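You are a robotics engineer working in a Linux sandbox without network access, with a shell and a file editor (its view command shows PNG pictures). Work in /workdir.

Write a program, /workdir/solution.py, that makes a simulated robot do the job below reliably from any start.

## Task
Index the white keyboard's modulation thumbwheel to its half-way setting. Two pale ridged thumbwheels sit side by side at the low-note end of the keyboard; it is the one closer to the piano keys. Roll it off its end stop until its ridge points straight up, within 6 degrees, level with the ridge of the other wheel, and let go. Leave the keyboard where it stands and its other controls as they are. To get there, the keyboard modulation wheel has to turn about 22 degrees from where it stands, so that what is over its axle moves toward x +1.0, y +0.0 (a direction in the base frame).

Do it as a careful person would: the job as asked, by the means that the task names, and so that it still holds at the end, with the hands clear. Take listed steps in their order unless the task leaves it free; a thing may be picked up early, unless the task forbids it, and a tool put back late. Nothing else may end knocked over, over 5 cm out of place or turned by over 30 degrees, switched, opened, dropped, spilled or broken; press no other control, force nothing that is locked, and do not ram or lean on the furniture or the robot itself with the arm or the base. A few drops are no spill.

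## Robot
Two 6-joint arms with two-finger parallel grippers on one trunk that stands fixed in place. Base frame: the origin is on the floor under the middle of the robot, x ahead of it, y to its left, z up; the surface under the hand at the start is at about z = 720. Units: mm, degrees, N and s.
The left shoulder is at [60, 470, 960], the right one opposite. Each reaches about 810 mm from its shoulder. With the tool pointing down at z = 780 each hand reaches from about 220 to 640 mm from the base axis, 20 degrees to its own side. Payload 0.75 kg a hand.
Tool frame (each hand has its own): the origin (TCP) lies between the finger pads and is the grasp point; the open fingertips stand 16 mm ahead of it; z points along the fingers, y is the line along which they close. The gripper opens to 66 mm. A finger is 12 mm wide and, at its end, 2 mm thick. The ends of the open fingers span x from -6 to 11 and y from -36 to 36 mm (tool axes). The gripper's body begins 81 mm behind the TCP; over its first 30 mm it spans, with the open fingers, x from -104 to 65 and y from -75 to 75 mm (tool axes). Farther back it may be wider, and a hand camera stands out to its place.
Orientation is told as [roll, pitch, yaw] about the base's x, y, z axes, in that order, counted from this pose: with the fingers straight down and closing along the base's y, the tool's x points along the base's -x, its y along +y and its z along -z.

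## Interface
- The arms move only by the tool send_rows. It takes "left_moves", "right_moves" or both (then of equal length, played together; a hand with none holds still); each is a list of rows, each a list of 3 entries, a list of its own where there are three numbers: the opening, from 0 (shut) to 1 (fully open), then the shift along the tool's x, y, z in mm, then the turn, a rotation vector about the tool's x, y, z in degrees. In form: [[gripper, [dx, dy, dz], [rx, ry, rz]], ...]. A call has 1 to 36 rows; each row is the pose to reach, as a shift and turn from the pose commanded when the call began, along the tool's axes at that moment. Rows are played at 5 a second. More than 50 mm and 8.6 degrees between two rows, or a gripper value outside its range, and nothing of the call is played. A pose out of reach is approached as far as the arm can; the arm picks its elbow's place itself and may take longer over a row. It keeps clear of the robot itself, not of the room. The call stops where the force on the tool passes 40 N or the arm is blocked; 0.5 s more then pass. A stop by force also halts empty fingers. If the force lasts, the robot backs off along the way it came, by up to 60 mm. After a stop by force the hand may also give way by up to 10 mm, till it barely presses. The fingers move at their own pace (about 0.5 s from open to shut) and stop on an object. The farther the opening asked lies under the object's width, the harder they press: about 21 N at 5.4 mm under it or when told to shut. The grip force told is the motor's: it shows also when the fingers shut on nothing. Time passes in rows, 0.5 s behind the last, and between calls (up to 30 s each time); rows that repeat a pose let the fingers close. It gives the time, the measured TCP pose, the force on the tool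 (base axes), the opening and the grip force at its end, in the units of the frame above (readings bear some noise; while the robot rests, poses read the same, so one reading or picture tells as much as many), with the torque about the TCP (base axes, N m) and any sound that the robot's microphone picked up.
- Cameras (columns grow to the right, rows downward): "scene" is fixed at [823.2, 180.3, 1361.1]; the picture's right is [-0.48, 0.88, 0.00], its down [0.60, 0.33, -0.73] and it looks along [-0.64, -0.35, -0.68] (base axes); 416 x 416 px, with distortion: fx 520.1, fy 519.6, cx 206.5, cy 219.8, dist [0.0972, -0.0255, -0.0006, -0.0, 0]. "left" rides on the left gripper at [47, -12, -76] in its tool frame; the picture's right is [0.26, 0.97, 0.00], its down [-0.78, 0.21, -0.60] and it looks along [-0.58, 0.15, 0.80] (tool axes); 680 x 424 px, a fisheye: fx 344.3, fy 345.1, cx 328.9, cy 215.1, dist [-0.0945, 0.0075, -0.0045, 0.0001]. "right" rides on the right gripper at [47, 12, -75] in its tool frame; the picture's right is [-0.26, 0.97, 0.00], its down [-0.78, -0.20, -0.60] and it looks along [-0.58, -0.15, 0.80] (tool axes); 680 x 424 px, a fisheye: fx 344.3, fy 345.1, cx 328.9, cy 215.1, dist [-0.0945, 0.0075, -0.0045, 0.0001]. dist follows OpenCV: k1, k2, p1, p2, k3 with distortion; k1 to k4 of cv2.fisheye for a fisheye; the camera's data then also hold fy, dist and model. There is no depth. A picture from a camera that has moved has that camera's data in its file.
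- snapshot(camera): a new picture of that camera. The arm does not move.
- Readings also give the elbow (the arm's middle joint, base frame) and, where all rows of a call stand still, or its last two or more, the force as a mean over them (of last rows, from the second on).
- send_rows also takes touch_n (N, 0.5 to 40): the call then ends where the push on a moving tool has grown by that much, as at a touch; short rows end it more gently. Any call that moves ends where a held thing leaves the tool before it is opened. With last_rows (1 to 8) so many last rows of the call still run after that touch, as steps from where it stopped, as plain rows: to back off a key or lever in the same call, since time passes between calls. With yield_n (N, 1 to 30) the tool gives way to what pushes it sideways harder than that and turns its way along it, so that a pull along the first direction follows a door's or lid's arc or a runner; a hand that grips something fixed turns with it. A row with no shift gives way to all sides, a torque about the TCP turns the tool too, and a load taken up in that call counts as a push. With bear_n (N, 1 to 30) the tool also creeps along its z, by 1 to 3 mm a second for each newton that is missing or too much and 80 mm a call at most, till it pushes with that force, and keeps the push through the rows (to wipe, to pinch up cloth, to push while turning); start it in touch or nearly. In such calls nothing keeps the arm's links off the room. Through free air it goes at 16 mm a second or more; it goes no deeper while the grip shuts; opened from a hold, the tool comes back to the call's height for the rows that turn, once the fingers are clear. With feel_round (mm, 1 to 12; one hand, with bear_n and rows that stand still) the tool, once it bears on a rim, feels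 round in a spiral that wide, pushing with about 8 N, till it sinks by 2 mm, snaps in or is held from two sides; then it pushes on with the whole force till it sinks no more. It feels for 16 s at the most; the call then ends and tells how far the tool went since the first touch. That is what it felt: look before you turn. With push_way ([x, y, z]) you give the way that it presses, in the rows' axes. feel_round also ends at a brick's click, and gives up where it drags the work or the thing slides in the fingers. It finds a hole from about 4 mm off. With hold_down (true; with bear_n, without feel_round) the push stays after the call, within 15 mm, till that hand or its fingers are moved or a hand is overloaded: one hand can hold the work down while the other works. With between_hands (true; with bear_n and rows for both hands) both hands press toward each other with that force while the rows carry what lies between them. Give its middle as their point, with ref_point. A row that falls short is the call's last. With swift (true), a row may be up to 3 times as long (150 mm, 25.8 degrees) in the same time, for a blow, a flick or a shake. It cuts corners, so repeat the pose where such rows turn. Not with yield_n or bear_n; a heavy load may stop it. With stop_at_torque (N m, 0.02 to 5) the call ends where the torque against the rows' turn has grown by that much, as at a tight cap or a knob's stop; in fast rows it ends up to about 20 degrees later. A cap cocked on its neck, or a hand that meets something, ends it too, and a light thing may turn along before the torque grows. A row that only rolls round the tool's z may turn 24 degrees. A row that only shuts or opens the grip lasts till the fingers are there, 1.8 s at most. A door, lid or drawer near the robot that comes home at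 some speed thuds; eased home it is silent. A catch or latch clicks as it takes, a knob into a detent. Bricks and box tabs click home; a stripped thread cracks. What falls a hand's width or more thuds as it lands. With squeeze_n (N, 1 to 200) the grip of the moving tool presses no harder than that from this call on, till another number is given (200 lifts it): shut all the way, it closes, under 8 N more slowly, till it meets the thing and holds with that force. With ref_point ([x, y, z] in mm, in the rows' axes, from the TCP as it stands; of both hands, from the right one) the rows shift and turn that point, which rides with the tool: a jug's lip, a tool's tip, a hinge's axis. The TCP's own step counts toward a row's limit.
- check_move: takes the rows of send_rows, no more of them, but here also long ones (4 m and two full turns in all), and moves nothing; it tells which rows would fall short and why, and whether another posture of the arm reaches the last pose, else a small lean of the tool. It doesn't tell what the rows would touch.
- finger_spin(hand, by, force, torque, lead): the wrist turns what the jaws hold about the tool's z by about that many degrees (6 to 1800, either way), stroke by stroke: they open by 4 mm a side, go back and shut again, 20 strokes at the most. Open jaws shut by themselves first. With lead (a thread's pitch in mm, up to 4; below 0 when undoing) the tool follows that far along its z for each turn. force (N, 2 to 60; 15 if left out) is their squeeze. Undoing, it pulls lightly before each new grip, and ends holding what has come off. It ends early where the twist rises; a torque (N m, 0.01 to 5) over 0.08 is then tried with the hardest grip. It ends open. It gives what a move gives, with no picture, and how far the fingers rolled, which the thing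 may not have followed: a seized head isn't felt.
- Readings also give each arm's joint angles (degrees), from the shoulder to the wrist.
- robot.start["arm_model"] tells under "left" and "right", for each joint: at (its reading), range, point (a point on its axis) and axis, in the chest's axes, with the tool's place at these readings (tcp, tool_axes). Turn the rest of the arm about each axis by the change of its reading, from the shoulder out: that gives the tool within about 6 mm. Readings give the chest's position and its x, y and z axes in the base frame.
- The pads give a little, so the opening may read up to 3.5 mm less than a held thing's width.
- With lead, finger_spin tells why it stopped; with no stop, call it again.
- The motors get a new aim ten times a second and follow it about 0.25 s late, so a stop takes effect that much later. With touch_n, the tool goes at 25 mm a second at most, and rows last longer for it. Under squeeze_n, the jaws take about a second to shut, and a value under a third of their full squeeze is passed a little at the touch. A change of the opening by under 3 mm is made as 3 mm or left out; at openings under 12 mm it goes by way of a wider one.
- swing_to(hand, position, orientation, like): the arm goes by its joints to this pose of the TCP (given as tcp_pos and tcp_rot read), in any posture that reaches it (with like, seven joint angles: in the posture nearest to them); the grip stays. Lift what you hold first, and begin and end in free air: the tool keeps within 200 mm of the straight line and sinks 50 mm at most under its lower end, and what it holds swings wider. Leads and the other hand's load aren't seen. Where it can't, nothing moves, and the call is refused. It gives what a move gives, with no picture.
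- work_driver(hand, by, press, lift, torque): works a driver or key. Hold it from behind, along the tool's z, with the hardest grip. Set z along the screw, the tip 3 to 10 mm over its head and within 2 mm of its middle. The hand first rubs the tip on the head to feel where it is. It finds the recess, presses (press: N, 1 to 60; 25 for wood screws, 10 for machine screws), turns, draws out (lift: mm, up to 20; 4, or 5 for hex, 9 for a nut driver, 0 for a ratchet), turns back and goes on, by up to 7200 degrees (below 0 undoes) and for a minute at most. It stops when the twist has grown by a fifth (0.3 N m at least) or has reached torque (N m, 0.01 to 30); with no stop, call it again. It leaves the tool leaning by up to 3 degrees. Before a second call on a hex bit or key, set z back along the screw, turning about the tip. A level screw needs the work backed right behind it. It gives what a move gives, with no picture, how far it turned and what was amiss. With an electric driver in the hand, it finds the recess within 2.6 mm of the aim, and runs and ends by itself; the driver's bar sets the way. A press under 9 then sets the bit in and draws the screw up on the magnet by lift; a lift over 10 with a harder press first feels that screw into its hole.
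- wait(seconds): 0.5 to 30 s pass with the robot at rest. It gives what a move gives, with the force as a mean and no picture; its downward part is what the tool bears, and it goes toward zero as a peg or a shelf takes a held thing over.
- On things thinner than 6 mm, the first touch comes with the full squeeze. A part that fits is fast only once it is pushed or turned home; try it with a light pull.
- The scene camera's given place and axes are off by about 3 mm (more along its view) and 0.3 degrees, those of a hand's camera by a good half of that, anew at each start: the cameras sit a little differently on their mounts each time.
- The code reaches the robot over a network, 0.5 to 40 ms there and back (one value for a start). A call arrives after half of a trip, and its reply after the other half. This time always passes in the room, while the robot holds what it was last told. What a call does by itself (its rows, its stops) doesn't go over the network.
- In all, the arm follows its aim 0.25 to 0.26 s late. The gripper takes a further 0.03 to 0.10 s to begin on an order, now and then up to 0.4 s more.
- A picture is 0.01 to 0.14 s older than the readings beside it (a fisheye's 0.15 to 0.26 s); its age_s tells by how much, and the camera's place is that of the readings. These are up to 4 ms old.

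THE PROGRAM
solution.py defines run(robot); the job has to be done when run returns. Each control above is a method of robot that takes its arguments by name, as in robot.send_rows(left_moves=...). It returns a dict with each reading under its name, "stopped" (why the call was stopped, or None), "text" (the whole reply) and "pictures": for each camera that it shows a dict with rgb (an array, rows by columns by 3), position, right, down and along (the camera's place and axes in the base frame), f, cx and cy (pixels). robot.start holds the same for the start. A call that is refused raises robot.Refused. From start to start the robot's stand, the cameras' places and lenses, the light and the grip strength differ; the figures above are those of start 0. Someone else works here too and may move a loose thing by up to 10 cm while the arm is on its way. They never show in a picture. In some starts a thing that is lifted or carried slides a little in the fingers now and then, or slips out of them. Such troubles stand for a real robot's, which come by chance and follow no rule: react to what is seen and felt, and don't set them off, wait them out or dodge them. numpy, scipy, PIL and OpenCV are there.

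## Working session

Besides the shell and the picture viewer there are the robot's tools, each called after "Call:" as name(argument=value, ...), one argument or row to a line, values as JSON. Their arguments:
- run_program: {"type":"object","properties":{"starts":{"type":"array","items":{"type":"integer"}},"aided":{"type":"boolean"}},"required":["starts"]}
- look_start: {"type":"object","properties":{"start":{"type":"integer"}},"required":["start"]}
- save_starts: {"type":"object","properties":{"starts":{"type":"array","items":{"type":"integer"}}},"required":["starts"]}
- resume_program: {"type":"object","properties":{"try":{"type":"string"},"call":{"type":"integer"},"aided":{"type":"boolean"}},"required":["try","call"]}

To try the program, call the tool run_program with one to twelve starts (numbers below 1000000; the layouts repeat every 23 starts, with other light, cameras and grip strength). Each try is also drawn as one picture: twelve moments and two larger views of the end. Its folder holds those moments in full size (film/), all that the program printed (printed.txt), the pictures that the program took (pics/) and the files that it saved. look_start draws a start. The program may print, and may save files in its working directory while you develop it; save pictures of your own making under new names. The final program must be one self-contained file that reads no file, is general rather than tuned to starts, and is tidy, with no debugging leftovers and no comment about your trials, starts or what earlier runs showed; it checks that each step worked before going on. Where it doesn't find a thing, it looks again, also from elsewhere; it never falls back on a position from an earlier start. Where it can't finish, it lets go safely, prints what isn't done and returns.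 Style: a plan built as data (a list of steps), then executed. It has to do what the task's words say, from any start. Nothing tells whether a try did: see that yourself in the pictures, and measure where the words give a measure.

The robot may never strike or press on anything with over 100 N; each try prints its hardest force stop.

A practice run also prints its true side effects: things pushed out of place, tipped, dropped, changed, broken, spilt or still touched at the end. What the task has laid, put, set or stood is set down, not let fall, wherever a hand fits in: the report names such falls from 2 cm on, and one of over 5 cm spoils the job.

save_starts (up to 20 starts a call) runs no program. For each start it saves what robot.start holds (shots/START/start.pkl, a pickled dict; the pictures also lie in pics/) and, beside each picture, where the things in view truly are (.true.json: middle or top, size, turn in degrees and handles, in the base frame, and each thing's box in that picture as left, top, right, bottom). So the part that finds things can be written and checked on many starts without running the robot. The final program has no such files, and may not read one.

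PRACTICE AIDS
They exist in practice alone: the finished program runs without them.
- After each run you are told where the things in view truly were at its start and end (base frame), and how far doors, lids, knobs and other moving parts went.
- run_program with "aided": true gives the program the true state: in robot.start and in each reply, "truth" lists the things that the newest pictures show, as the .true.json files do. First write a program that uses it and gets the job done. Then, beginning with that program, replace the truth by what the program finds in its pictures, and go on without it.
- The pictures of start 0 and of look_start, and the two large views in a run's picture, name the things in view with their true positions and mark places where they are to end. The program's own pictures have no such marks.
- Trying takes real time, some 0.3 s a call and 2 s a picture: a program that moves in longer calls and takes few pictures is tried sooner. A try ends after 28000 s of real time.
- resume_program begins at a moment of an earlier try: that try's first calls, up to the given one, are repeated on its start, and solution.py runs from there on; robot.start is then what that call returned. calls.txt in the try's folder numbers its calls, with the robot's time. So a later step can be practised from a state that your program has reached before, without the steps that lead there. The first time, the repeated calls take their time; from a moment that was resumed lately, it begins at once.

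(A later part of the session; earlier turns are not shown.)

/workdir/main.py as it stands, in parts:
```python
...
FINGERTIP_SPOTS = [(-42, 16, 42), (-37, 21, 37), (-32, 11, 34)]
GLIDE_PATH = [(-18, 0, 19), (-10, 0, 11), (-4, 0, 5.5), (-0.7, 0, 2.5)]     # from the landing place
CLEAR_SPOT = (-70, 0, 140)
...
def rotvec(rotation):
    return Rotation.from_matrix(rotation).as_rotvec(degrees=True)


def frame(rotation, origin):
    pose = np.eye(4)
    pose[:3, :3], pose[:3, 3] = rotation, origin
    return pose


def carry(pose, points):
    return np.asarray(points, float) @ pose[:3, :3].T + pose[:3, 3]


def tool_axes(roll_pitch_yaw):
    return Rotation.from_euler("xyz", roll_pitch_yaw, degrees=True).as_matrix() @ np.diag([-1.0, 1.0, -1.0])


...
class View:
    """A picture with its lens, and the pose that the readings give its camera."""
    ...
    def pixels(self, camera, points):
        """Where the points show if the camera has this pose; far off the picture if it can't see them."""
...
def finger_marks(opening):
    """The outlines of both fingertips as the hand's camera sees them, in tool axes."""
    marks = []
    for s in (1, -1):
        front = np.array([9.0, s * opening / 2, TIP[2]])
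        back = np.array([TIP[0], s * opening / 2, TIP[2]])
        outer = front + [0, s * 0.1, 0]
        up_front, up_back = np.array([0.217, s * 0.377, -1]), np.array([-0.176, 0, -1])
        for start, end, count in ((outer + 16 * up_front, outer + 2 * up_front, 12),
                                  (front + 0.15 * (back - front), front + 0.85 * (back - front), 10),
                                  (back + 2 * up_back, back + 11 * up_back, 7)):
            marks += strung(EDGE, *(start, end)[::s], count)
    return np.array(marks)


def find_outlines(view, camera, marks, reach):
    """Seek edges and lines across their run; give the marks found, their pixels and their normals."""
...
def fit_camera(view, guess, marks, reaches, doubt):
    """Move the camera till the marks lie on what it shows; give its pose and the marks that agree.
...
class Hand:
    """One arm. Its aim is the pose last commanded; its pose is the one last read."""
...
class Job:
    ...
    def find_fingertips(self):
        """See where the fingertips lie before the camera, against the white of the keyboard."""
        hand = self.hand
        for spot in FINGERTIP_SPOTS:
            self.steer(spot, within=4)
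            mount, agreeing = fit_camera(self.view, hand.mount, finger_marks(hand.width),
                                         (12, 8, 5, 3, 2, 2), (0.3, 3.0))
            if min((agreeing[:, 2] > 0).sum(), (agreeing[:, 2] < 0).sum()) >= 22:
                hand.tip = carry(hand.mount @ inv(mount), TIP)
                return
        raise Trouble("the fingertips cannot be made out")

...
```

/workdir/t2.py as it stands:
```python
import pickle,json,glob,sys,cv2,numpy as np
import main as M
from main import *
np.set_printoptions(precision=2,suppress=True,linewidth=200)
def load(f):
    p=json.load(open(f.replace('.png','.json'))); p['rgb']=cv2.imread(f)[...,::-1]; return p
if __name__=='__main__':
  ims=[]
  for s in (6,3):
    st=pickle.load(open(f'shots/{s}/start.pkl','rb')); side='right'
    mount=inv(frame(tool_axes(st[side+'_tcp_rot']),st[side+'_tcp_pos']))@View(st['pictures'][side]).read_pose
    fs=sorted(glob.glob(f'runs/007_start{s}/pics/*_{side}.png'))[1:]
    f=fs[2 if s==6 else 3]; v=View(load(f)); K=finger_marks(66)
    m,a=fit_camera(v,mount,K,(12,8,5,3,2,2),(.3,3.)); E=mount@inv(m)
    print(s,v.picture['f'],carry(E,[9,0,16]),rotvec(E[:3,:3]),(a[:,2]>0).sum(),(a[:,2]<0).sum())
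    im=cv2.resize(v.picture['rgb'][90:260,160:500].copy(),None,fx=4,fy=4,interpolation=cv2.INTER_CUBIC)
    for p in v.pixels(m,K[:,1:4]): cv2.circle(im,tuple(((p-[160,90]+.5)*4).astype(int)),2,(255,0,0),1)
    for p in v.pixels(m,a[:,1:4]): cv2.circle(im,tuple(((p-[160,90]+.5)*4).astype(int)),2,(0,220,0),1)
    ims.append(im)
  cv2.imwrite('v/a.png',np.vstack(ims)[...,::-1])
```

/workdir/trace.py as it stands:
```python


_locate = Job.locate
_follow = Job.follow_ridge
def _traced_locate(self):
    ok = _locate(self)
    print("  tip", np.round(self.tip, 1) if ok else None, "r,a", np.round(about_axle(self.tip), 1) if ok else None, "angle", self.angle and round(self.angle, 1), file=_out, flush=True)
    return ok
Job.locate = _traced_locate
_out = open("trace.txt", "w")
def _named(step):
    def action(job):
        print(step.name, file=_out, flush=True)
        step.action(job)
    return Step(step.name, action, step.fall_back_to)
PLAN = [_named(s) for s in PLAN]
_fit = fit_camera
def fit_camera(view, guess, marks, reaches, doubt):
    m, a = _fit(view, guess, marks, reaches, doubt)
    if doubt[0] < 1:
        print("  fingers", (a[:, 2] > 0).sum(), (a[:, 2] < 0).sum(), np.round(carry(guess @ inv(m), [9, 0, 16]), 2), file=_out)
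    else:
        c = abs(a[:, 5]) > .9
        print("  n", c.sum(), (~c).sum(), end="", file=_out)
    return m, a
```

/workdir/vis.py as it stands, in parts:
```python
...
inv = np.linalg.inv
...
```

Call:
run_program(
  starts=[6,7,8,10],
)

```text
start 6: the program ran to its end; ended at 44 s after 58 calls; force stops 0; side effects: none; picture: runs/008_start6/film.png
truly, at the start (base frame, mm): keyboard modulation wheel middle [499.0, -60.0, 759.0], turned to -22.0 degrees (shut -22.0, open 22.0); middle c key middle [498.0, -263.0, 750.0], turned to -0.0 degrees (shut 0.0, open 4.0); middle d key middle [497.0, -285.0, 750.0], turned to -0.0 degrees (shut 0.0, open 4.0); low b key middle [497.0, -246.0, 750.0], turned to -0.0 degrees (shut 0.0, open 4.0); middle e key middle [498.0, -307.0, 750.0], turned to -0.0 degrees (shut 0.0, open 4.0); low a key middle [496.0, -224.0, 750.0], turned to -0.0 degrees (shut 0.0, open 4.0); middle c sharp key middle [521.0, -274.0, 755.0], turned to -0.0 degrees (shut 0.0, open 4.0); middle d sharp key middle [521.0, -296.0, 755.0], turned to -0.0 degrees (shut 0.0, open 4.0); middle f key middle [497.0, -324.0, 750.0], turned to -0.0 degrees (shut 0.0, open 4.0); low a sharp key middle [521.0, -236.0, 755.0], turned to -0.0 degrees (shut 0.0, open 4.0); low g key middle [496.0, -203.0, 750.0], turned to -0.0 degrees (shut 0.0, open 4.0); low g sharp key middle [521.0, -214.0, 755.0], turned to -0.0 degrees (shut 0.0, open 4.0); middle g key middle [496.0, -346.0, 750.0], turned to -0.0 degrees (shut 0.0, open 4.0); middle f sharp key middle [521.0, -334.0, 755.0], turned to -0.0 degrees (shut 0.0, open 4.0); low f key middle [497.0, -181.0, 750.0], turned to -0.0 degrees (shut 0.0, open 4.0); low f sharp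 key middle [521.0, -191.0, 755.0], turned to -0.0 degrees (shut 0.0, open 4.0)
truly, at the end (base frame, mm): keyboard modulation wheel middle [508.0, -60.0, 760.0], turned to 0.3 degrees (shut -22.0, open 22.0); keyboard scale button middle [488.0, -92.0, 760.0], slid to -0.0 (shut 0.0, open 2.0); keyboard chord button middle [508.0, -92.0, 760.0], slid to -0.0 (shut 0.0, open 2.0); keyboard bend wheel middle [508.0, -32.0, 760.0], turned to 0.0 degrees (shut -22.0, open 22.0); keyboard arpeggio button middle [528.0, -92.0, 760.0], slid to -0.0 (shut 0.0, open 2.0); low c key middle [498.0, -120.0, 750.0], turned to -0.0 degrees (shut 0.0, open 4.0); low d key middle [497.0, -142.0, 750.0], turned to -0.0 degrees (shut 0.0, open 4.0); low c sharp key middle [521.0, -131.0, 755.0], turned to -0.0 degrees (shut 0.0, open 4.0); low e key middle [498.0, -164.0, 750.0], turned to -0.0 degrees (shut 0.0, open 4.0); low d sharp key middle [521.0, -154.0, 755.0], turned to -0.0 degrees (shut 0.0, open 4.0); keyboard octave up button middle [572.0, -52.0, 760.0], slid to -0.0 (shut 0.0, open 2.0); low f key middle [497.0, -181.0, 750.0], turned to -0.0 degrees (shut 0.0, open 4.0); keyboard octave down button middle [572.0, -26.0, 760.0], slid to -0.0 (shut 0.0, open 2.0); keyboard gate knob middle [588.0, -115.0, 766.0], turned to 170.0 degrees (shut 0.0, open 280.0); low f sharp key middle [521.0, -191.0, 755.0], turned to -0.0 degrees (shut 0.0, open 4.0); low g key middle [496.0, -203.0, 750.0], turned to -0.0 degrees (shut 0.0, open 4.0)
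truly, parts that move: keyboard modulation wheel turns from -22 (shut) to 22 (open) degrees: -22 at the start, -22 to 0.3 on the way, 0.3 at the end; middle c key turns from 0 (shut) to 4 (open) degrees: -0 at the start, -0 to -0 on the way, -0 at the end; middle d key turns from 0 (shut) to 4 (open) degrees: -0 at the start, -0 to -0 on the way, -0 at the end; low b key turns from 0 (shut) to 4 (open) degrees: -0 at the start, -0 to -0 on the way, -0 at the end; middle e key turns from 0 (shut) to 4 (open) degrees: -0 at the start, -0 to -0 on the way, -0 at the end; low a key turns from 0 (shut) to 4 (open) degrees: -0 at the start, -0 to -0 on the way, -0 at the end; middle c sharp key turns from 0 (shut) to 4 (open) degrees: -0 at the start, -0 to -0 on the way, -0 at the end; middle d sharp key turns from 0 (shut) to 4 (open) degrees: -0 at the start, -0 to -0 on the way, -0 at the end
Done: the ridge stands +0.3 degrees from that of the other wheel.

start 7: the program ran to its end; ended at 46 s after 60 calls; force stops 0; side effects: none; picture: runs/008_start7/film.png
truly, at the start (base frame, mm): keyboard modulation wheel middle [499.0, 40.0, 759.0], turned to -22.0 degrees (shut -22.0, open 22.0); mono synth tune knob middle [524.0, 201.0, 772.0], turned to 60.0 degrees (shut 0.0, open 280.0); mono synth noise knob middle [554.0, 172.0, 780.0], turned to 30.0 degrees (shut 0.0, open 280.0); mono synth detune knob middle [553.0, 202.0, 780.0], turned to 150.0 degrees (shut 0.0, open 280.0); mono synth tone button middle [526.0, 246.0, 766.0], slid to -0.0 (shut 0.0, open 2.0); mono synth sub wave knob middle [553.0, 232.0, 780.0], turned to 140.0 degrees (shut 0.0, open 280.0); mono synth sub octave knob middle [552.0, 262.0, 780.0], turned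 to 70.0 degrees (shut 0.0, open 280.0); keyboard bend wheel middle [508.0, 68.0, 760.0], turned to 0.0 degrees (shut -22.0, open 22.0); mono synth level knob middle [583.0, 172.0, 790.0], turned to 200.0 degrees (shut 0.0, open 280.0); mono synth width knob middle [583.0, 202.0, 790.0], turned to 140.0 degrees (shut 0.0, open 280.0); low a key middle [496.0, -124.0, 750.0], turned to -0.0 degrees (shut 0.0, open 4.0); low g key middle [496.0, -103.0, 750.0], turned to -0.0 degrees (shut 0.0, open 4.0); mono synth wave knob middle [582.0, 232.0, 790.0], turned to 70.0 degrees (shut 0.0, open 280.0); low b key middle [497.0, -146.0, 750.0], turned to -0.0 degrees (shut 0.0, open 4.0); low f key middle [497.0, -81.0, 750.0], turned to -0.0 degrees (shut 0.0, open 4.0); middle c key middle [498.0, -163.0, 750.0], turned to -0.0 degrees (shut 0.0, open 4.0)
truly, at the end (base frame, mm): keyboard modulation wheel middle [508.0, 40.0, 760.0], turned to 0.3 degrees (shut -22.0, open 22.0); keyboard scale button middle [488.0, 8.0, 760.0], slid to -0.0 (shut 0.0, open 2.0); keyboard chord button middle [508.0, 8.0, 760.0], slid to -0.0 (shut 0.0, open 2.0); keyboard bend wheel middle [508.0, 68.0, 760.0], turned to 0.0 degrees (shut -22.0, open 22.0); keyboard arpeggio button middle [528.0, 8.0, 760.0], slid to -0.0 (shut 0.0, open 2.0); low c key middle [498.0, -20.0, 750.0], turned to -0.0 degrees (shut 0.0, open 4.0); low d key middle [497.0, -42.0, 750.0], turned to -0.0 degrees (shut 0.0, open 4.0); low c sharp key middle [521.0, -31.0, 755.0], turned to -0.0 degrees (shut 0.0, open 4.0); low e key middle [498.0, -64.0, 750.0], turned to -0.0 degrees (shut 0.0, open 4.0); low d sharp key middle [521.0, -54.0, 755.0], turned to -0.0 degrees (shut 0.0, open 4.0); keyboard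 octave up button middle [572.0, 48.0, 760.0], slid to -0.0 (shut 0.0, open 2.0); low f key middle [497.0, -81.0, 750.0], turned to -0.0 degrees (shut 0.0, open 4.0); keyboard octave down button middle [572.0, 74.0, 760.0], slid to -0.0 (shut 0.0, open 2.0); low f sharp key middle [521.0, -91.0, 755.0], turned to -0.0 degrees (shut 0.0, open 4.0); keyboard gate knob middle [588.0, -15.0, 766.0], turned to 170.0 degrees (shut 0.0, open 280.0); low g key middle [496.0, -103.0, 750.0], turned to -0.0 degrees (shut 0.0, open 4.0)
truly, parts that move: keyboard modulation wheel turns from -22 (shut) to 22 (open) degrees: -22 at the start, -22 to 0.3 on the way, 0.3 at the end; mono synth tune knob turns from 0 (shut) to 280 (open) degrees: 60 at the start, 60 to 60 on the way, 60 at the end; mono synth noise knob turns from 0 (shut) to 280 (open) degrees: 30 at the start, 30 to 30 on the way, 30 at the end; mono synth detune knob turns from 0 (shut) to 280 (open) degrees: 150 at the start, 150 to 150 on the way, 150 at the end; mono synth tone button slides from 0 (shut) to 2 (open) mm: -0 at the start, -0 to -0 on the way, -0 at the end; mono synth sub wave knob turns from 0 (shut) to 280 (open) degrees: 140 at the start, 140 to 140 on the way, 140 at the end; mono synth sub octave knob turns from 0 (shut) to 280 (open) degrees: 70 at the start, 70 to 70 on the way, 70 at the end; keyboard bend wheel turns from -22 (shut) to 22 (open) degrees: 0 at the start, 0 to 0 on the way, 0 at the end
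Done: the ridge stands +0.3 degrees from that of the other wheel.

start 8: the program ran to its end; ended at 46 s after 62 calls; force stops 0; side effects: none; picture: runs/008_start8/film.png
truly, at the start (base frame, mm): keyboard modulation wheel middle [499.0, -10.0, 759.0], turned to -22.0 degrees (shut -22.0, open 22.0); mono synth tune knob middle [524.0, 152.0, 772.0], turned to 60.0 degrees (shut 0.0, open 280.0); mono synth tone button middle [526.0, 197.0, 766.0], slid to -0.0 (shut 0.0, open 2.0); mono synth sub wave knob middle [553.0, 182.0, 780.0], turned to 140.0 degrees (shut 0.0, open 280.0); mono synth sub octave knob middle [552.0, 212.0, 780.0], turned to 70.0 degrees (shut 0.0, open 280.0); mono synth detune knob middle [553.0, 152.0, 780.0], turned to 150.0 degrees (shut 0.0, open 280.0); mono synth drive knob middle [549.0, 248.0, 780.0], turned to 60.0 degrees (shut 0.0, open 280.0); mono synth noise knob middle [554.0, 122.0, 780.0], turned to 30.0 degrees (shut 0.0, open 280.0); mono synth wave knob middle [582.0, 183.0, 790.0], turned to 70.0 degrees (shut 0.0, open 280.0); mono synth range knob middle [582.0, 213.0, 790.0], turned to 140.0 degrees (shut 0.0, open 280.0); mono synth resonance knob middle [548.0, 280.0, 780.0], turned to 80.0 degrees (shut 0.0, open 280.0); mono synth width knob middle [583.0, 153.0, 790.0], turned to 140.0 degrees (shut 0.0, open 280.0); mono synth level knob middle [583.0, 123.0, 790.0], turned to 200.0 degrees (shut 0.0, open 280.0); mono synth cutoff knob middle [579.0, 264.0, 789.0], turned to 120.0 degrees (shut 0.0, open 280.0); low g key middle [496.0, -153.0, 750.0], turned to -0.0 degrees (shut 0.0, open 4.0); low f key middle [497.0, -131.0, 750.0], turned to -0.0 degrees (shut 0.0,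 open 4.0)
truly, at the end (base frame, mm): keyboard modulation wheel middle [508.0, -10.0, 760.0], turned to -0.2 degrees (shut -22.0, open 22.0); keyboard scale button middle [488.0, -42.0, 760.0], slid to -0.0 (shut 0.0, open 2.0); keyboard chord button middle [508.0, -42.0, 760.0], slid to -0.0 (shut 0.0, open 2.0); keyboard bend wheel middle [508.0, 18.0, 760.0], turned to 0.0 degrees (shut -22.0, open 22.0); keyboard arpeggio button middle [528.0, -42.0, 760.0], slid to -0.0 (shut 0.0, open 2.0); low c key middle [498.0, -70.0, 750.0], turned to -0.0 degrees (shut 0.0, open 4.0); low d key middle [497.0, -92.0, 750.0], turned to -0.0 degrees (shut 0.0, open 4.0); low c sharp key middle [521.0, -81.0, 755.0], turned to -0.0 degrees (shut 0.0, open 4.0); low e key middle [498.0, -114.0, 750.0], turned to -0.0 degrees (shut 0.0, open 4.0); low d sharp key middle [521.0, -103.0, 755.0], turned to -0.0 degrees (shut 0.0, open 4.0); low f key middle [497.0, -131.0, 750.0], turned to -0.0 degrees (shut 0.0, open 4.0); keyboard octave up button middle [572.0, -2.0, 760.0], slid to -0.0 (shut 0.0, open 2.0); keyboard octave down button middle [572.0, 24.0, 760.0], slid to -0.0 (shut 0.0, open 2.0); low f sharp key middle [521.0, -141.0, 755.0], turned to -0.0 degrees (shut 0.0, open 4.0); keyboard gate knob middle [588.0, -65.0, 766.0], turned to 170.0 degrees (shut 0.0, open 280.0); low g key middle [496.0, -153.0, 750.0], turned to -0.0 degrees (shut 0.0, open 4.0)
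truly, parts that move: keyboard modulation wheel turns from -22 (shut) to 22 (open) degrees: -22 at the start, -22 to -0.2 on the way, -0.2 at the end; mono synth tune knob turns from 0 (shut) to 280 (open) degrees: 60 at the start, 60 to 60 on the way, 60 at the end; mono synth tone button slides from 0 (shut) to 2 (open) mm: -0 at the start, -0 to -0 on the way, -0 at the end; mono synth sub wave knob turns from 0 (shut) to 280 (open) degrees: 140 at the start, 140 to 140 on the way, 140 at the end; mono synth sub octave knob turns from 0 (shut) to 280 (open) degrees: 70 at the start, 70 to 70 on the way, 70 at the end; mono synth detune knob turns from 0 (shut) to 280 (open) degrees: 150 at the start, 150 to 150 on the way, 150 at the end; mono synth drive knob turns from 0 (shut) to 280 (open) degrees: 60 at the start, 60 to 60 on the way, 60 at the end; mono synth noise knob turns from 0 (shut) to 280 (open) degrees: 30 at the start, 30 to 30 on the way, 30 at the end
Done: the ridge stands -0.3 degrees from that of the other wheel.

start 10: the program ran to its end; ended at 39 s after 50 calls; force stops 0; side effects: none; picture: runs/008_start10/film.png
truly, at the start (base frame, mm): keyboard modulation wheel middle [499.0, 40.0, 759.0], turned to -22.0 degrees (shut -22.0, open 22.0); mono synth tune knob middle [524.0, 202.0, 772.0], turned to 60.0 degrees (shut 0.0, open 280.0); mono synth tone button middle [526.0, 247.0, 766.0], slid to -0.0 (shut 0.0, open 2.0); mono synth detune knob middle [553.0, 202.0, 780.0], turned to 150.0 degrees (shut 0.0, open 280.0); mono synth sub wave knob middle [553.0, 232.0, 780.0], turned to 140.0 degrees (shut 0.0, open 280.0); mono synth noise knob middle [554.0, 172.0, 780.0], turned to 30.0 degrees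 (shut 0.0, open 280.0); mono synth sub octave knob middle [552.0, 262.0, 780.0], turned to 70.0 degrees (shut 0.0, open 280.0); mono synth drive knob middle [549.0, 298.0, 780.0], turned to 60.0 degrees (shut 0.0, open 280.0); mono synth width knob middle [583.0, 203.0, 790.0], turned to 140.0 degrees (shut 0.0, open 280.0); mono synth wave knob middle [582.0, 233.0, 790.0], turned to 70.0 degrees (shut 0.0, open 280.0); mono synth level knob middle [583.0, 173.0, 790.0], turned to 200.0 degrees (shut 0.0, open 280.0); mono synth range knob middle [582.0, 263.0, 790.0], turned to 140.0 degrees (shut 0.0, open 280.0); mono synth resonance knob middle [548.0, 330.0, 780.0], turned to 80.0 degrees (shut 0.0, open 280.0); keyboard bend wheel middle [508.0, 68.0, 760.0], turned to 0.0 degrees (shut -22.0, open 22.0); mono synth cutoff knob middle [579.0, 314.0, 789.0], turned to 120.0 degrees (shut 0.0, open 280.0); mono synth drift knob middle [550.0, 366.0, 780.0], turned to 90.0 degrees (shut 0.0, open 280.0)
truly, at the end (base frame, mm): keyboard modulation wheel middle [507.0, 40.0, 760.0], turned to -1.4 degrees (shut -22.0, open 22.0); keyboard scale button middle [488.0, 8.0, 760.0], slid to -0.0 (shut 0.0, open 2.0); keyboard chord button middle [508.0, 8.0, 760.0], slid to -0.0 (shut 0.0, open 2.0); keyboard bend wheel middle [508.0, 68.0, 760.0], turned to 0.0 degrees (shut -22.0, open 22.0); keyboard arpeggio button middle [528.0, 8.0, 760.0], slid to -0.0 (shut 0.0, open 2.0); low c key middle [498.0, -20.0, 750.0], turned to -0.0 degrees (shut 0.0, open 4.0); low d key middle [497.0, -42.0, 750.0], turned to -0.0 degrees (shut 0.0, open 4.0); low c sharp key middle [521.0, -31.0, 755.0], turned to -0.0 degrees (shut 0.0, open 4.0); low e key middle [498.0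, -64.0, 750.0], turned to -0.0 degrees (shut 0.0, open 4.0); low d sharp key middle [521.0, -54.0, 755.0], turned to -0.0 degrees (shut 0.0, open 4.0); keyboard octave up button middle [572.0, 48.0, 760.0], slid to -0.0 (shut 0.0, open 2.0); low f key middle [497.0, -81.0, 750.0], turned to -0.0 degrees (shut 0.0, open 4.0); keyboard octave down button middle [572.0, 74.0, 760.0], slid to -0.0 (shut 0.0, open 2.0); low f sharp key middle [521.0, -91.0, 755.0], turned to -0.0 degrees (shut 0.0, open 4.0); keyboard gate knob middle [588.0, -15.0, 766.0], turned to 170.0 degrees (shut 0.0, open 280.0); low g key middle [496.0, -103.0, 750.0], turned to -0.0 degrees (shut 0.0, open 4.0)
truly, parts that move: keyboard modulation wheel turns from -22 (shut) to 22 (open) degrees: -22 at the start, -22 to -1.3 on the way, -1.4 at the end; mono synth tune knob turns from 0 (shut) to 280 (open) degrees: 60 at the start, 60 to 60 on the way, 60 at the end; mono synth tone button slides from 0 (shut) to 2 (open) mm: -0 at the start, -0 to -0 on the way, -0 at the end; mono synth detune knob turns from 0 (shut) to 280 (open) degrees: 150 at the start, 150 to 150 on the way, 150 at the end; mono synth sub wave knob turns from 0 (shut) to 280 (open) degrees: 140 at the start, 140 to 140 on the way, 140 at the end; mono synth noise knob turns from 0 (shut) to 280 (open) degrees: 30 at the start, 30 to 30 on the way, 30 at the end; mono synth sub octave knob turns from 0 (shut) to 280 (open) degrees: 70 at the start, 70 to 70 on the way, 70 at the end; mono synth drive knob turns from 0 (shut) to 280 (open) degrees: 60 at the start, 60 to 60 on the way, 60 at the end
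Done: the ridge stands -1.4 degrees from that of the other wheel.
```

```bash
cd /workdir && for s in 6 7 8 10; do echo == $s; cat runs/008_start$s/trace.txt | sed -e 's/  */ /g' -e 's/r,a //' -e 's/angle //' -e 's/ tip//'; done
```

```text
== 6
find the keyboard
reach over the wheels
 n 70 123 [-61.7 -2. 97.6] [134.6 -27.3] None
read the wheels
 n 53 126 [-54.5 11.3 65.6] [103.1 -31.9] None
find the fingertips
 n 42 124 [-43.6 18.4 41. ] [ 76.6 -34.7] -22.1
 fingers 22 29 [10.04 0.5 16.53]
hover over the rim
 n 39 89 [-22.5 7.4 33.3] [ 59.8 -22.2] -22.1
 n 38 98 [-22.2 1.6 26.6] [ 53.4 -24.5] -22.1
 n 37 95 [-19.9 -1.9 18.4] [ 45.1 -26.2] -22.1
 n 39 90 [-16. 2.9 18.7] [ 43.7 -21.4] -22.1
 n 39 86 [-11.9 0.8 14.6] [ 38.5 -18. ] -22.1
 n 39 84 [-8.4 1.9 11.9] [ 34.9 -13.9] -22.1
roll the wheel
 n 42 83 [-6.7 1.6 10.6] [ 33.3 -11.6] -22.1
 n 41 83 [-6.3 2. 9.9] [ 32.5 -11.2] -22.1
 n 45 84 [-5.6 2.1 10. ] [32.5 -9.9] -21.8
 n 50 81 [-4.9 2.1 10.1] [32.5 -8.6] -20.4
 n 52 83 [-3.2 2.2 10.3] [32.5 -5.7] -19.0
 n 52 85 [-2.4 2.1 10.4] [32.5 -4.3] -16.0
 n 52 84 [-1. 2.1 10.5] [32.5 -1.7] -14.5
 n 52 84 [ 0.5 2.2 10.5] [32.5 0.9] -11.9
 n 53 83 [ 1.7 2.1 10.4] [32.5 3. ] -9.2
 n 53 84 [ 3.2 2.8 10.3] [32.4 5.7] -7.2
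 n 53 84 [ 3.8 3.6 10.2] [32.5 6.7] -4.5
 n 53 81 [ 4.3 4.2 10.2] [32.5 7.6] -4.3
 n 53 82 [ 4.8 4.2 10.1] [32.5 8.5] -4.3
 n 53 82 [5.9 3.4 9.9] [32.5 10.5] -4.2
 n 53 85 [7.2 2.3 9.7] [32.5 12.7] -2.7
let go
check the ridge
 n 54 125 [-51.3 14.9 69.1] [104.6 -29.4] -0.4
withdraw
== 7
find the keyboard
reach over the wheels
 n 70 117 [-56.2 12.8 97.8] [132.3 -25.1] None
read the wheels
 n 64 110 [-52.2 10.5 70.2] [105.9 -29.6] None
find the fingertips
 n 63 118 [-46.5 14.6 38.1] [ 76. -37.8] -22.0
 n 65 110 [-42. 16.4 38.8] [ 73.8 -34.6] -22.0
 fingers 26 25 [ 9.5 -0.39 16.39]
hover over the rim
 n 49 100 [-25.6 1.6 31.8] [ 59.5 -25.5] -22.0
 n 49 100 [-25. 2.2 27.7] [ 55.6 -26.7] -22.0
 n 51 89 [-17.4 2.6 19.9] [ 45.3 -22.5] -22.0
 n 49 81 [-11.7 0.7 14.8] [ 38.6 -17.6] -22.0
 n 48 78 [-8.1 2.1 11.1] [ 34.1 -13.8] -22.0
roll the wheel
 n 46 78 [-7. 1.5 9.8] [ 32.6 -12.4] -22.0
 n 48 75 [-5.1 1. 10.2] [32.6 -9. ] -21.1
 n 46 74 [-4.7 1. 10.2] [32.6 -8.3] -18.1
 n 47 73 [-2.7 1. 10.5] [32.6 -4.8] -17.2
 n 50 74 [-2.1 1. 10.5] [32.6 -3.8] -13.7
 n 50 74 [-1.3 0.9 10.6] [32.6 -2.3] -12.7
 n 49 74 [ 0.1 0.9 10.6] [32.6 0.2] -11.1
 n 48 71 [ 1.7 1. 10.6] [32.6 3. ] -8.4
 n 51 71 [ 2.1 0.9 10.6] [32.6 3.6] -5.4
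 n 49 71 [ 2.6 0.4 10.6] [32.7 4.6] -4.9
 n 50 71 [ 3.4 -0.9 10.4] [32.6 6.1] -4.0
 n 49 71 [ 3.7 -1.4 10.4] [32.7 6.5] -4.5
 n 49 71 [ 4.6 -1.1 10.4] [32.7 8. ] -4.5
 n 49 71 [ 5.3 -0.4 10.2] [32.7 9.4] -4.5
 n 49 71 [ 6. 0.2 10.1] [32.7 10.5] -4.5
 n 50 69 [7.3 1.1 9.8] [32.6 13. ] -2.8
let go
check the ridge
 n 62 117 [-54.3 7.4 70. ] [106.9 -30.6] -0.0
withdraw
== 8
find the keyboard
reach over the wheels
 n 69 129 [-60.7 10.1 104.3] [140.1 -25.7] None
read the wheels
 n 51 131 [-54. 12.1 65. ] [102.4 -31.8] None
find the fingertips
 n 41 128 [-42.8 16.5 41.6] [ 76.7 -34. ] -22.1
 fingers 25 29 [ 6.53 -0.2 17.12]
hover over the rim
 n 52 104 [-20.9 3.1 33.9] [ 59.7 -20.5] -22.1
 n 52 101 [-21. 1.4 28.3] [ 54.5 -22.7] -22.1
 n 36 103 [-20.4 -2.1 15. ] [ 42.3 -28.8] -22.1
 n 38 100 [-16.4 2.5 15.3] [ 40.7 -23.7] -22.1
 n 53 92 [-10.5 2. 14.9] [ 38.4 -15.9] -22.1
 n 53 86 [-7.5 -0. 11.8] [ 34.6 -12.5] -22.1
roll the wheel
 n 53 90 [-7.1 0.4 9.7] [ 32.5 -12.6] -22.1
 n 51 87 [-5.5 1.1 10. ] [32.5 -9.8] -21.4
 n 52 86 [-4.6 1.2 10.1] [32.5 -8.1] -19.0
 n 52 85 [-2.9 1.3 10.4] [32.5 -5.1] -17.3
 n 52 85 [-2.5 1.3 10.4] [32.5 -4.5] -14.0
 n 52 85 [-1.5 1.3 10.4] [32.5 -2.6] -13.2
 n 52 84 [-0.3 1.3 10.5] [32.5 -0.5] -11.2
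 n 52 85 [ 0.9 1.4 10.5] [32.5 1.6] -9.2
 n 52 82 [ 2.3 1.4 10.4] [32.5 4. ] -7.0
 n 52 80 [ 2.9 1.5 10.4] [32.5 5.1] -4.4
 n 53 85 [ 3.5 2.6 10.3] [32.5 6.2] -3.6
 n 53 87 [ 3.7 3. 10.2] [32.5 6.6] -4.0
 n 52 86 [ 4.2 3.7 10.2] [32.5 7.5] -4.1
 n 53 83 [ 5.2 3.3 10. ] [32.5 9.3] -4.1
 n 52 82 [6.5 2.5 9.8] [32.5 11.5] -4.3
 n 53 81 [7.1 2.2 9.7] [32.5 12.5] -2.0
let go
check the ridge
 n 64 123 [-49.6 16.2 75.2] [109.1 -27. ] -0.8
 n 52 128 [-55.7 12.4 69.7] [107.3 -31.3] -0.8
withdraw
== 10
find the keyboard
reach over the wheels
 n 70 122 [-63.9 5.1 100.4] [138.1 -27.6] None
read the wheels
 n 63 113 [-52.4 6.9 70.7] [106.5 -29.5] None
find the fingertips
 n 65 101 [-39.3 17.3 40.7] [ 74. -32.1] -22.2
 fingers 29 26 [ 9.83 -1.03 16.81]
hover over the rim
 n 50 102 [-26.8 4.2 23.5] [ 52.8 -30.5] -22.2
 n 49 96 [-24.7 1.3 23. ] [ 51.3 -28.7] -22.2
 n 49 88 [-18.1 1.8 21.1] [ 46.8 -22.7] -22.2
 n 51 81 [-11.5 2.9 14.4] [ 38.1 -17.5] -22.2
 n 47 78 [-8.6 0.8 11.2] [ 34.3 -14.5] -22.2
roll the wheel
 n 46 78 [-8.2 0.5 10.2] [ 33.2 -14.3] -22.2
 n 45 78 [-8. 0.4 9.2] [ 32.2 -14.4] -22.1
 n 46 78 [-7.5 0.2 9.1] [ 32. -13.6] -22.6
 n 45 76 [-6.3 0.1 9.4] [ 32. -11.3] -21.9
 n 46 73 [-5.6 0.2 9.6] [ 32. -10.] -19.5
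 n 46 74 [-4.5 0.1 9.7] [32. -8.1] -17.9
 n 47 74 [-2.5 0.1 10. ] [32.1 -4.5] -15.6
 n 47 74 [-1.6 0.1 10.1] [32.1 -2.8] -12.0
 n 47 71 [-0.9 0.1 10.1] [32.1 -1.6] -10.2
 n 46 70 [ 0.9 0.1 10.2] [32.2 1.5] -8.8
 n 47 70 [ 3.2 0. 10.2] [32.3 5.8] -5.6
 n 46 71 [ 3.6 0.1 10.1] [32.3 6.4] -1.7
let go
check the ridge
 n 65 111 [-52.6 10.3 72.5] [108.2 -29.1] -1.3
withdraw
```

```bash
cd /workdir && cat > t3.py <<'E'
from t2 import *
ims=[]
for s,side,k in ((6,'right',2),(8,'right',2),(7,'left',3),(10,'left',2)):
    st=pickle.load(open(f'shots/{s}/start.pkl','rb'))
    mount=inv(frame(tool_axes(st[side+'_tcp_rot']),st[side+'_tcp_pos']))@View(st['pictures'][side]).read_pose
    f=sorted(glob.glob(f'runs/008_start{s}/pics/*_{side}.png'))[1:][k]; v=View(load(f)); K=finger_marks(44)
    m,a=fit_camera(v,mount,K,(12,8,5,3,2,2),(.3,3.)); E=mount@inv(m)
    print(s,carry(E,[9,0,16]),rotvec(E[:3,:3]),(a[:,2]>0).sum(),(a[:,2]<0).sum())
    i,px,n,w=find_outlines(v,m,K,2); r=np.full(58,np.nan); r[i]=((v.pixels(m,K[i,1:4])-px)*n).sum(1); print(r.reshape(2,29).round(1))
    im=cv2.resize(v.picture['rgb'][90:230,210:460].copy(),None,fx=3,fy=3,interpolation=cv2.INTER_CUBIC)
    for p in v.pixels(m,K[:,1:4]): cv2.circle(im,tuple(((p-[210,90]+.5)*3).astype(int)),2,(255,0,0),1)
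    for p in v.pixels(m,a[:,1:4]): cv2.circle(im,tuple(((p-[210,90]+.5)*3).astype(int)),2,(0,220,0),1)
    ims.append(im)
cv2.imwrite('v/a.png',np.vstack([np.hstack(ims[:2]),np.hstack(ims[2:])])[...,::-1])
E
python3 t3.py
```

```text
6 [10.04  0.5  16.53] [ 0.35 -0.14 -0.42] 22 29
[[ nan  1.5  0.6  0.2 -0.1 -0.   0.3  0.1 -0.  -0.1 -0.2 -0.4  0.  -0.1 -0.1  0.   0.1  0.1  0.1  0.1  0.3  0.3  0.  -0.1 -0.2 -0.6 -0.8 -1.1 -1.4]
 [-0.3 -0.1 -0.1  0.   0.  -0.2 -0.3 -0.3  0.1  0.2 -0.2 -0.2  0.  -0.   0.1  0.2  0.1  0.1  0.   0.   0.2  0.3 -0.4 -0.4 -0.3 -0.2 -0.3 -0.1 -0.3]]
8 [ 6.53 -0.2  17.12] [ 0.33 -0.21 -0.35] 25 29
[[-0.   0.2  0.1 -0.1  0.1  0.3 -0.  -0.3 -0.1  0.2  0.  -0.5 -0.1 -0.2 -0.1  0.   0.1  0.1  0.1  0.2  0.3  0.4  0.3  0.1 -0.3 -0.5 -0.9 -1.2 -1.5]
 [-0.5 -0.2 -0.1  0.  -0.1 -0.1 -0.   0.  -0.2 -0.   0.1  0.1  0.1  0.   0.1 -0.  -0.   0.   0.2  0.1  0.1  0.1 -0.3 -0.3 -0.  -0.2 -0.3 -0.  -0.1]]
7 [ 9.41 -0.36 16.61] [-0.16 -0.03  0.07] 26 25
[[-0.1 -0.2 -0.   0.  -0.1 -0.2  0.6  1.   0.2 -0.  -0.1 -0.5  0.2  0.1  0.1  0.1 -0.   0.1  0.1 -0.  -0.1 -0.1  0.2  0.  -0.2 -0.2 -0.1 -0.3 -0.1]
 [-0.2  0.1  0.1 -0.1 -0.2 -0.1  0.  -0.  -0.1 -0.1  0.2  0.1  0.2  0.   0.   0.2  0.3  0.1 -0.1  0.1  0.1  0.  -1.3 -0.9 -0.8 -0.6 -0.3  0.  -0. ]]
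10 [ 9.92 -1.05 16.59] [-0.35  0.06  0.36] 29 26
[[-0.3 -0.1  0.  -0.  -0.2  0.1  0.1  0.2 -0.1 -0.1 -0.2 -0.5  0.2  0.3  0.1  0.1  0.   0.   0.   0.1 -0.  -0.2 -0.  -0.3 -0.1 -0.1 -0.4 -0.1 -0.1]
 [-0.4  0.   0.4  0.4  0.1 -0.2 -0.1  0.1  0.2  0.  -0.2 -0.1  0.1  0.3  0.5  0.3  0.1  0.2  0.2 -0.  -0.2 -0.2 -1.3 -0.9 -0.6 -0.4 -0.3 -0.1  0.3]]
```

View /workdir/v/a.png

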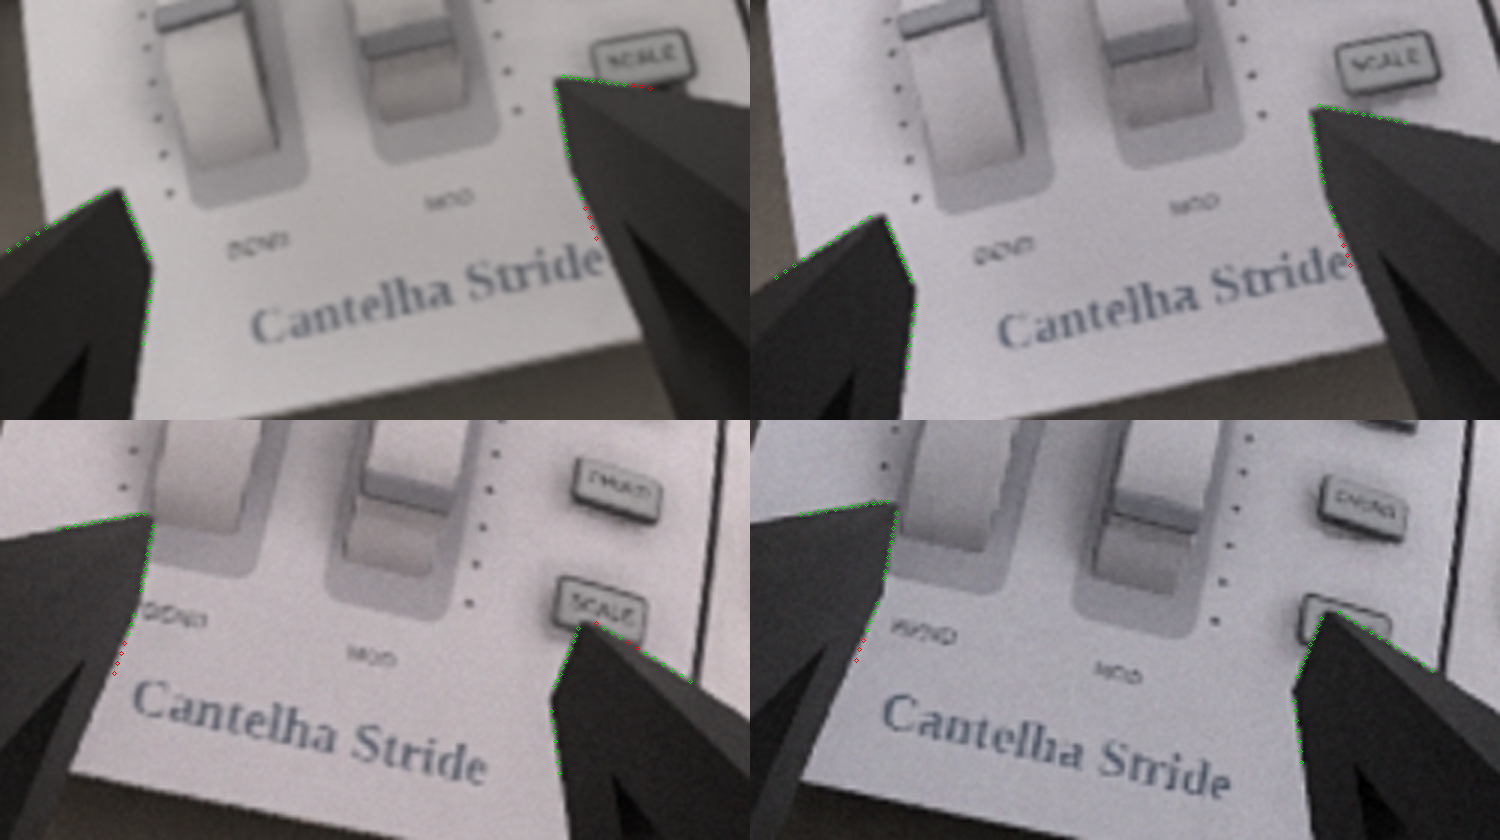

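```bash
cd /workdir && python3 - <<'E'
s=open('main.py').read()
def rep(a,b):
    global s
    assert s.count(a)==1,a
    s=s.replace(a,b)
rep("(back + 2 * up_back, back + 11 * up_back, 7)","(back + 1.5 * up_back, back + 6.5 * up_back, 5)")
rep("(agreeing[:, 2] < 0).sum()) >= 22","(agreeing[:, 2] < 0).sum()) >= 20")
rep("GLIDE_PATH = [(-18, 0, 19), (-10, 0, 11), (-4, 0, 5.5), (-0.7, 0, 2.5)]     # from the landing place",
    "GLIDE_PATH = [(-28, 0, 29), (-16, 0, 17), (-9, 0, 10), (-4, 0, 5.5), (-0.7, 0, 2.5)]    # from the landing place")
open('main.py','w').write(s)
E
cat > faults.py <<'E'
_run = run
def run(robot):
    global FORWARD_GOAL, search_panel
    mode = FAULTS[round(robot.start["left_tcp_pos"][0])]
    print("FAULT", mode, file=_out)
    if mode[0] == "goal":
        keep = FORWARD_GOAL; FORWARD_GOAL = mode[1]
        lift = Hand.lift
        def once(self, angle):
            global FORWARD_GOAL
            FORWARD_GOAL = keep; lift(self, angle)
        Hand.lift = once
    search = search_panel
    def fake(view, *a):
        score, pose = search(view, *a)
        print("  search", view.picture["model"], round(float(score), 2), pose[:3, 3].round(), file=_out)
        if view.picture["model"] != "fisheye":
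            if mode[0] == "blind": score = 0
            if mode[0] == "moved": pose[:2, 3] += mode[1]
        return score, pose
    search_panel = fake
    _run(robot)
E
cat > mkf.sh <<'E'
#!/bin/bash
( cat main.py trace.py faults.py; python3 - "$1" <<'P'
import pickle,sys
d=eval(sys.argv[1])
print('FAULTS =',{round(pickle.load(open(f'shots/{s}/start.pkl','rb'))['left_tcp_pos'][0]):m for s,m in d.items()})
P
) > solution.py; tail -1 solution.py
E
chmod +x mkf.sh; ./mkf.sh "{0:('goal',8),1:('goal',-8),2:('blind',),4:('moved',(-60,-80))}"
```

```text
FAULTS = {333: ('goal', 8), 386: ('goal', -8), 372: ('blind',), 328: ('moved', (-60, -80))}
```

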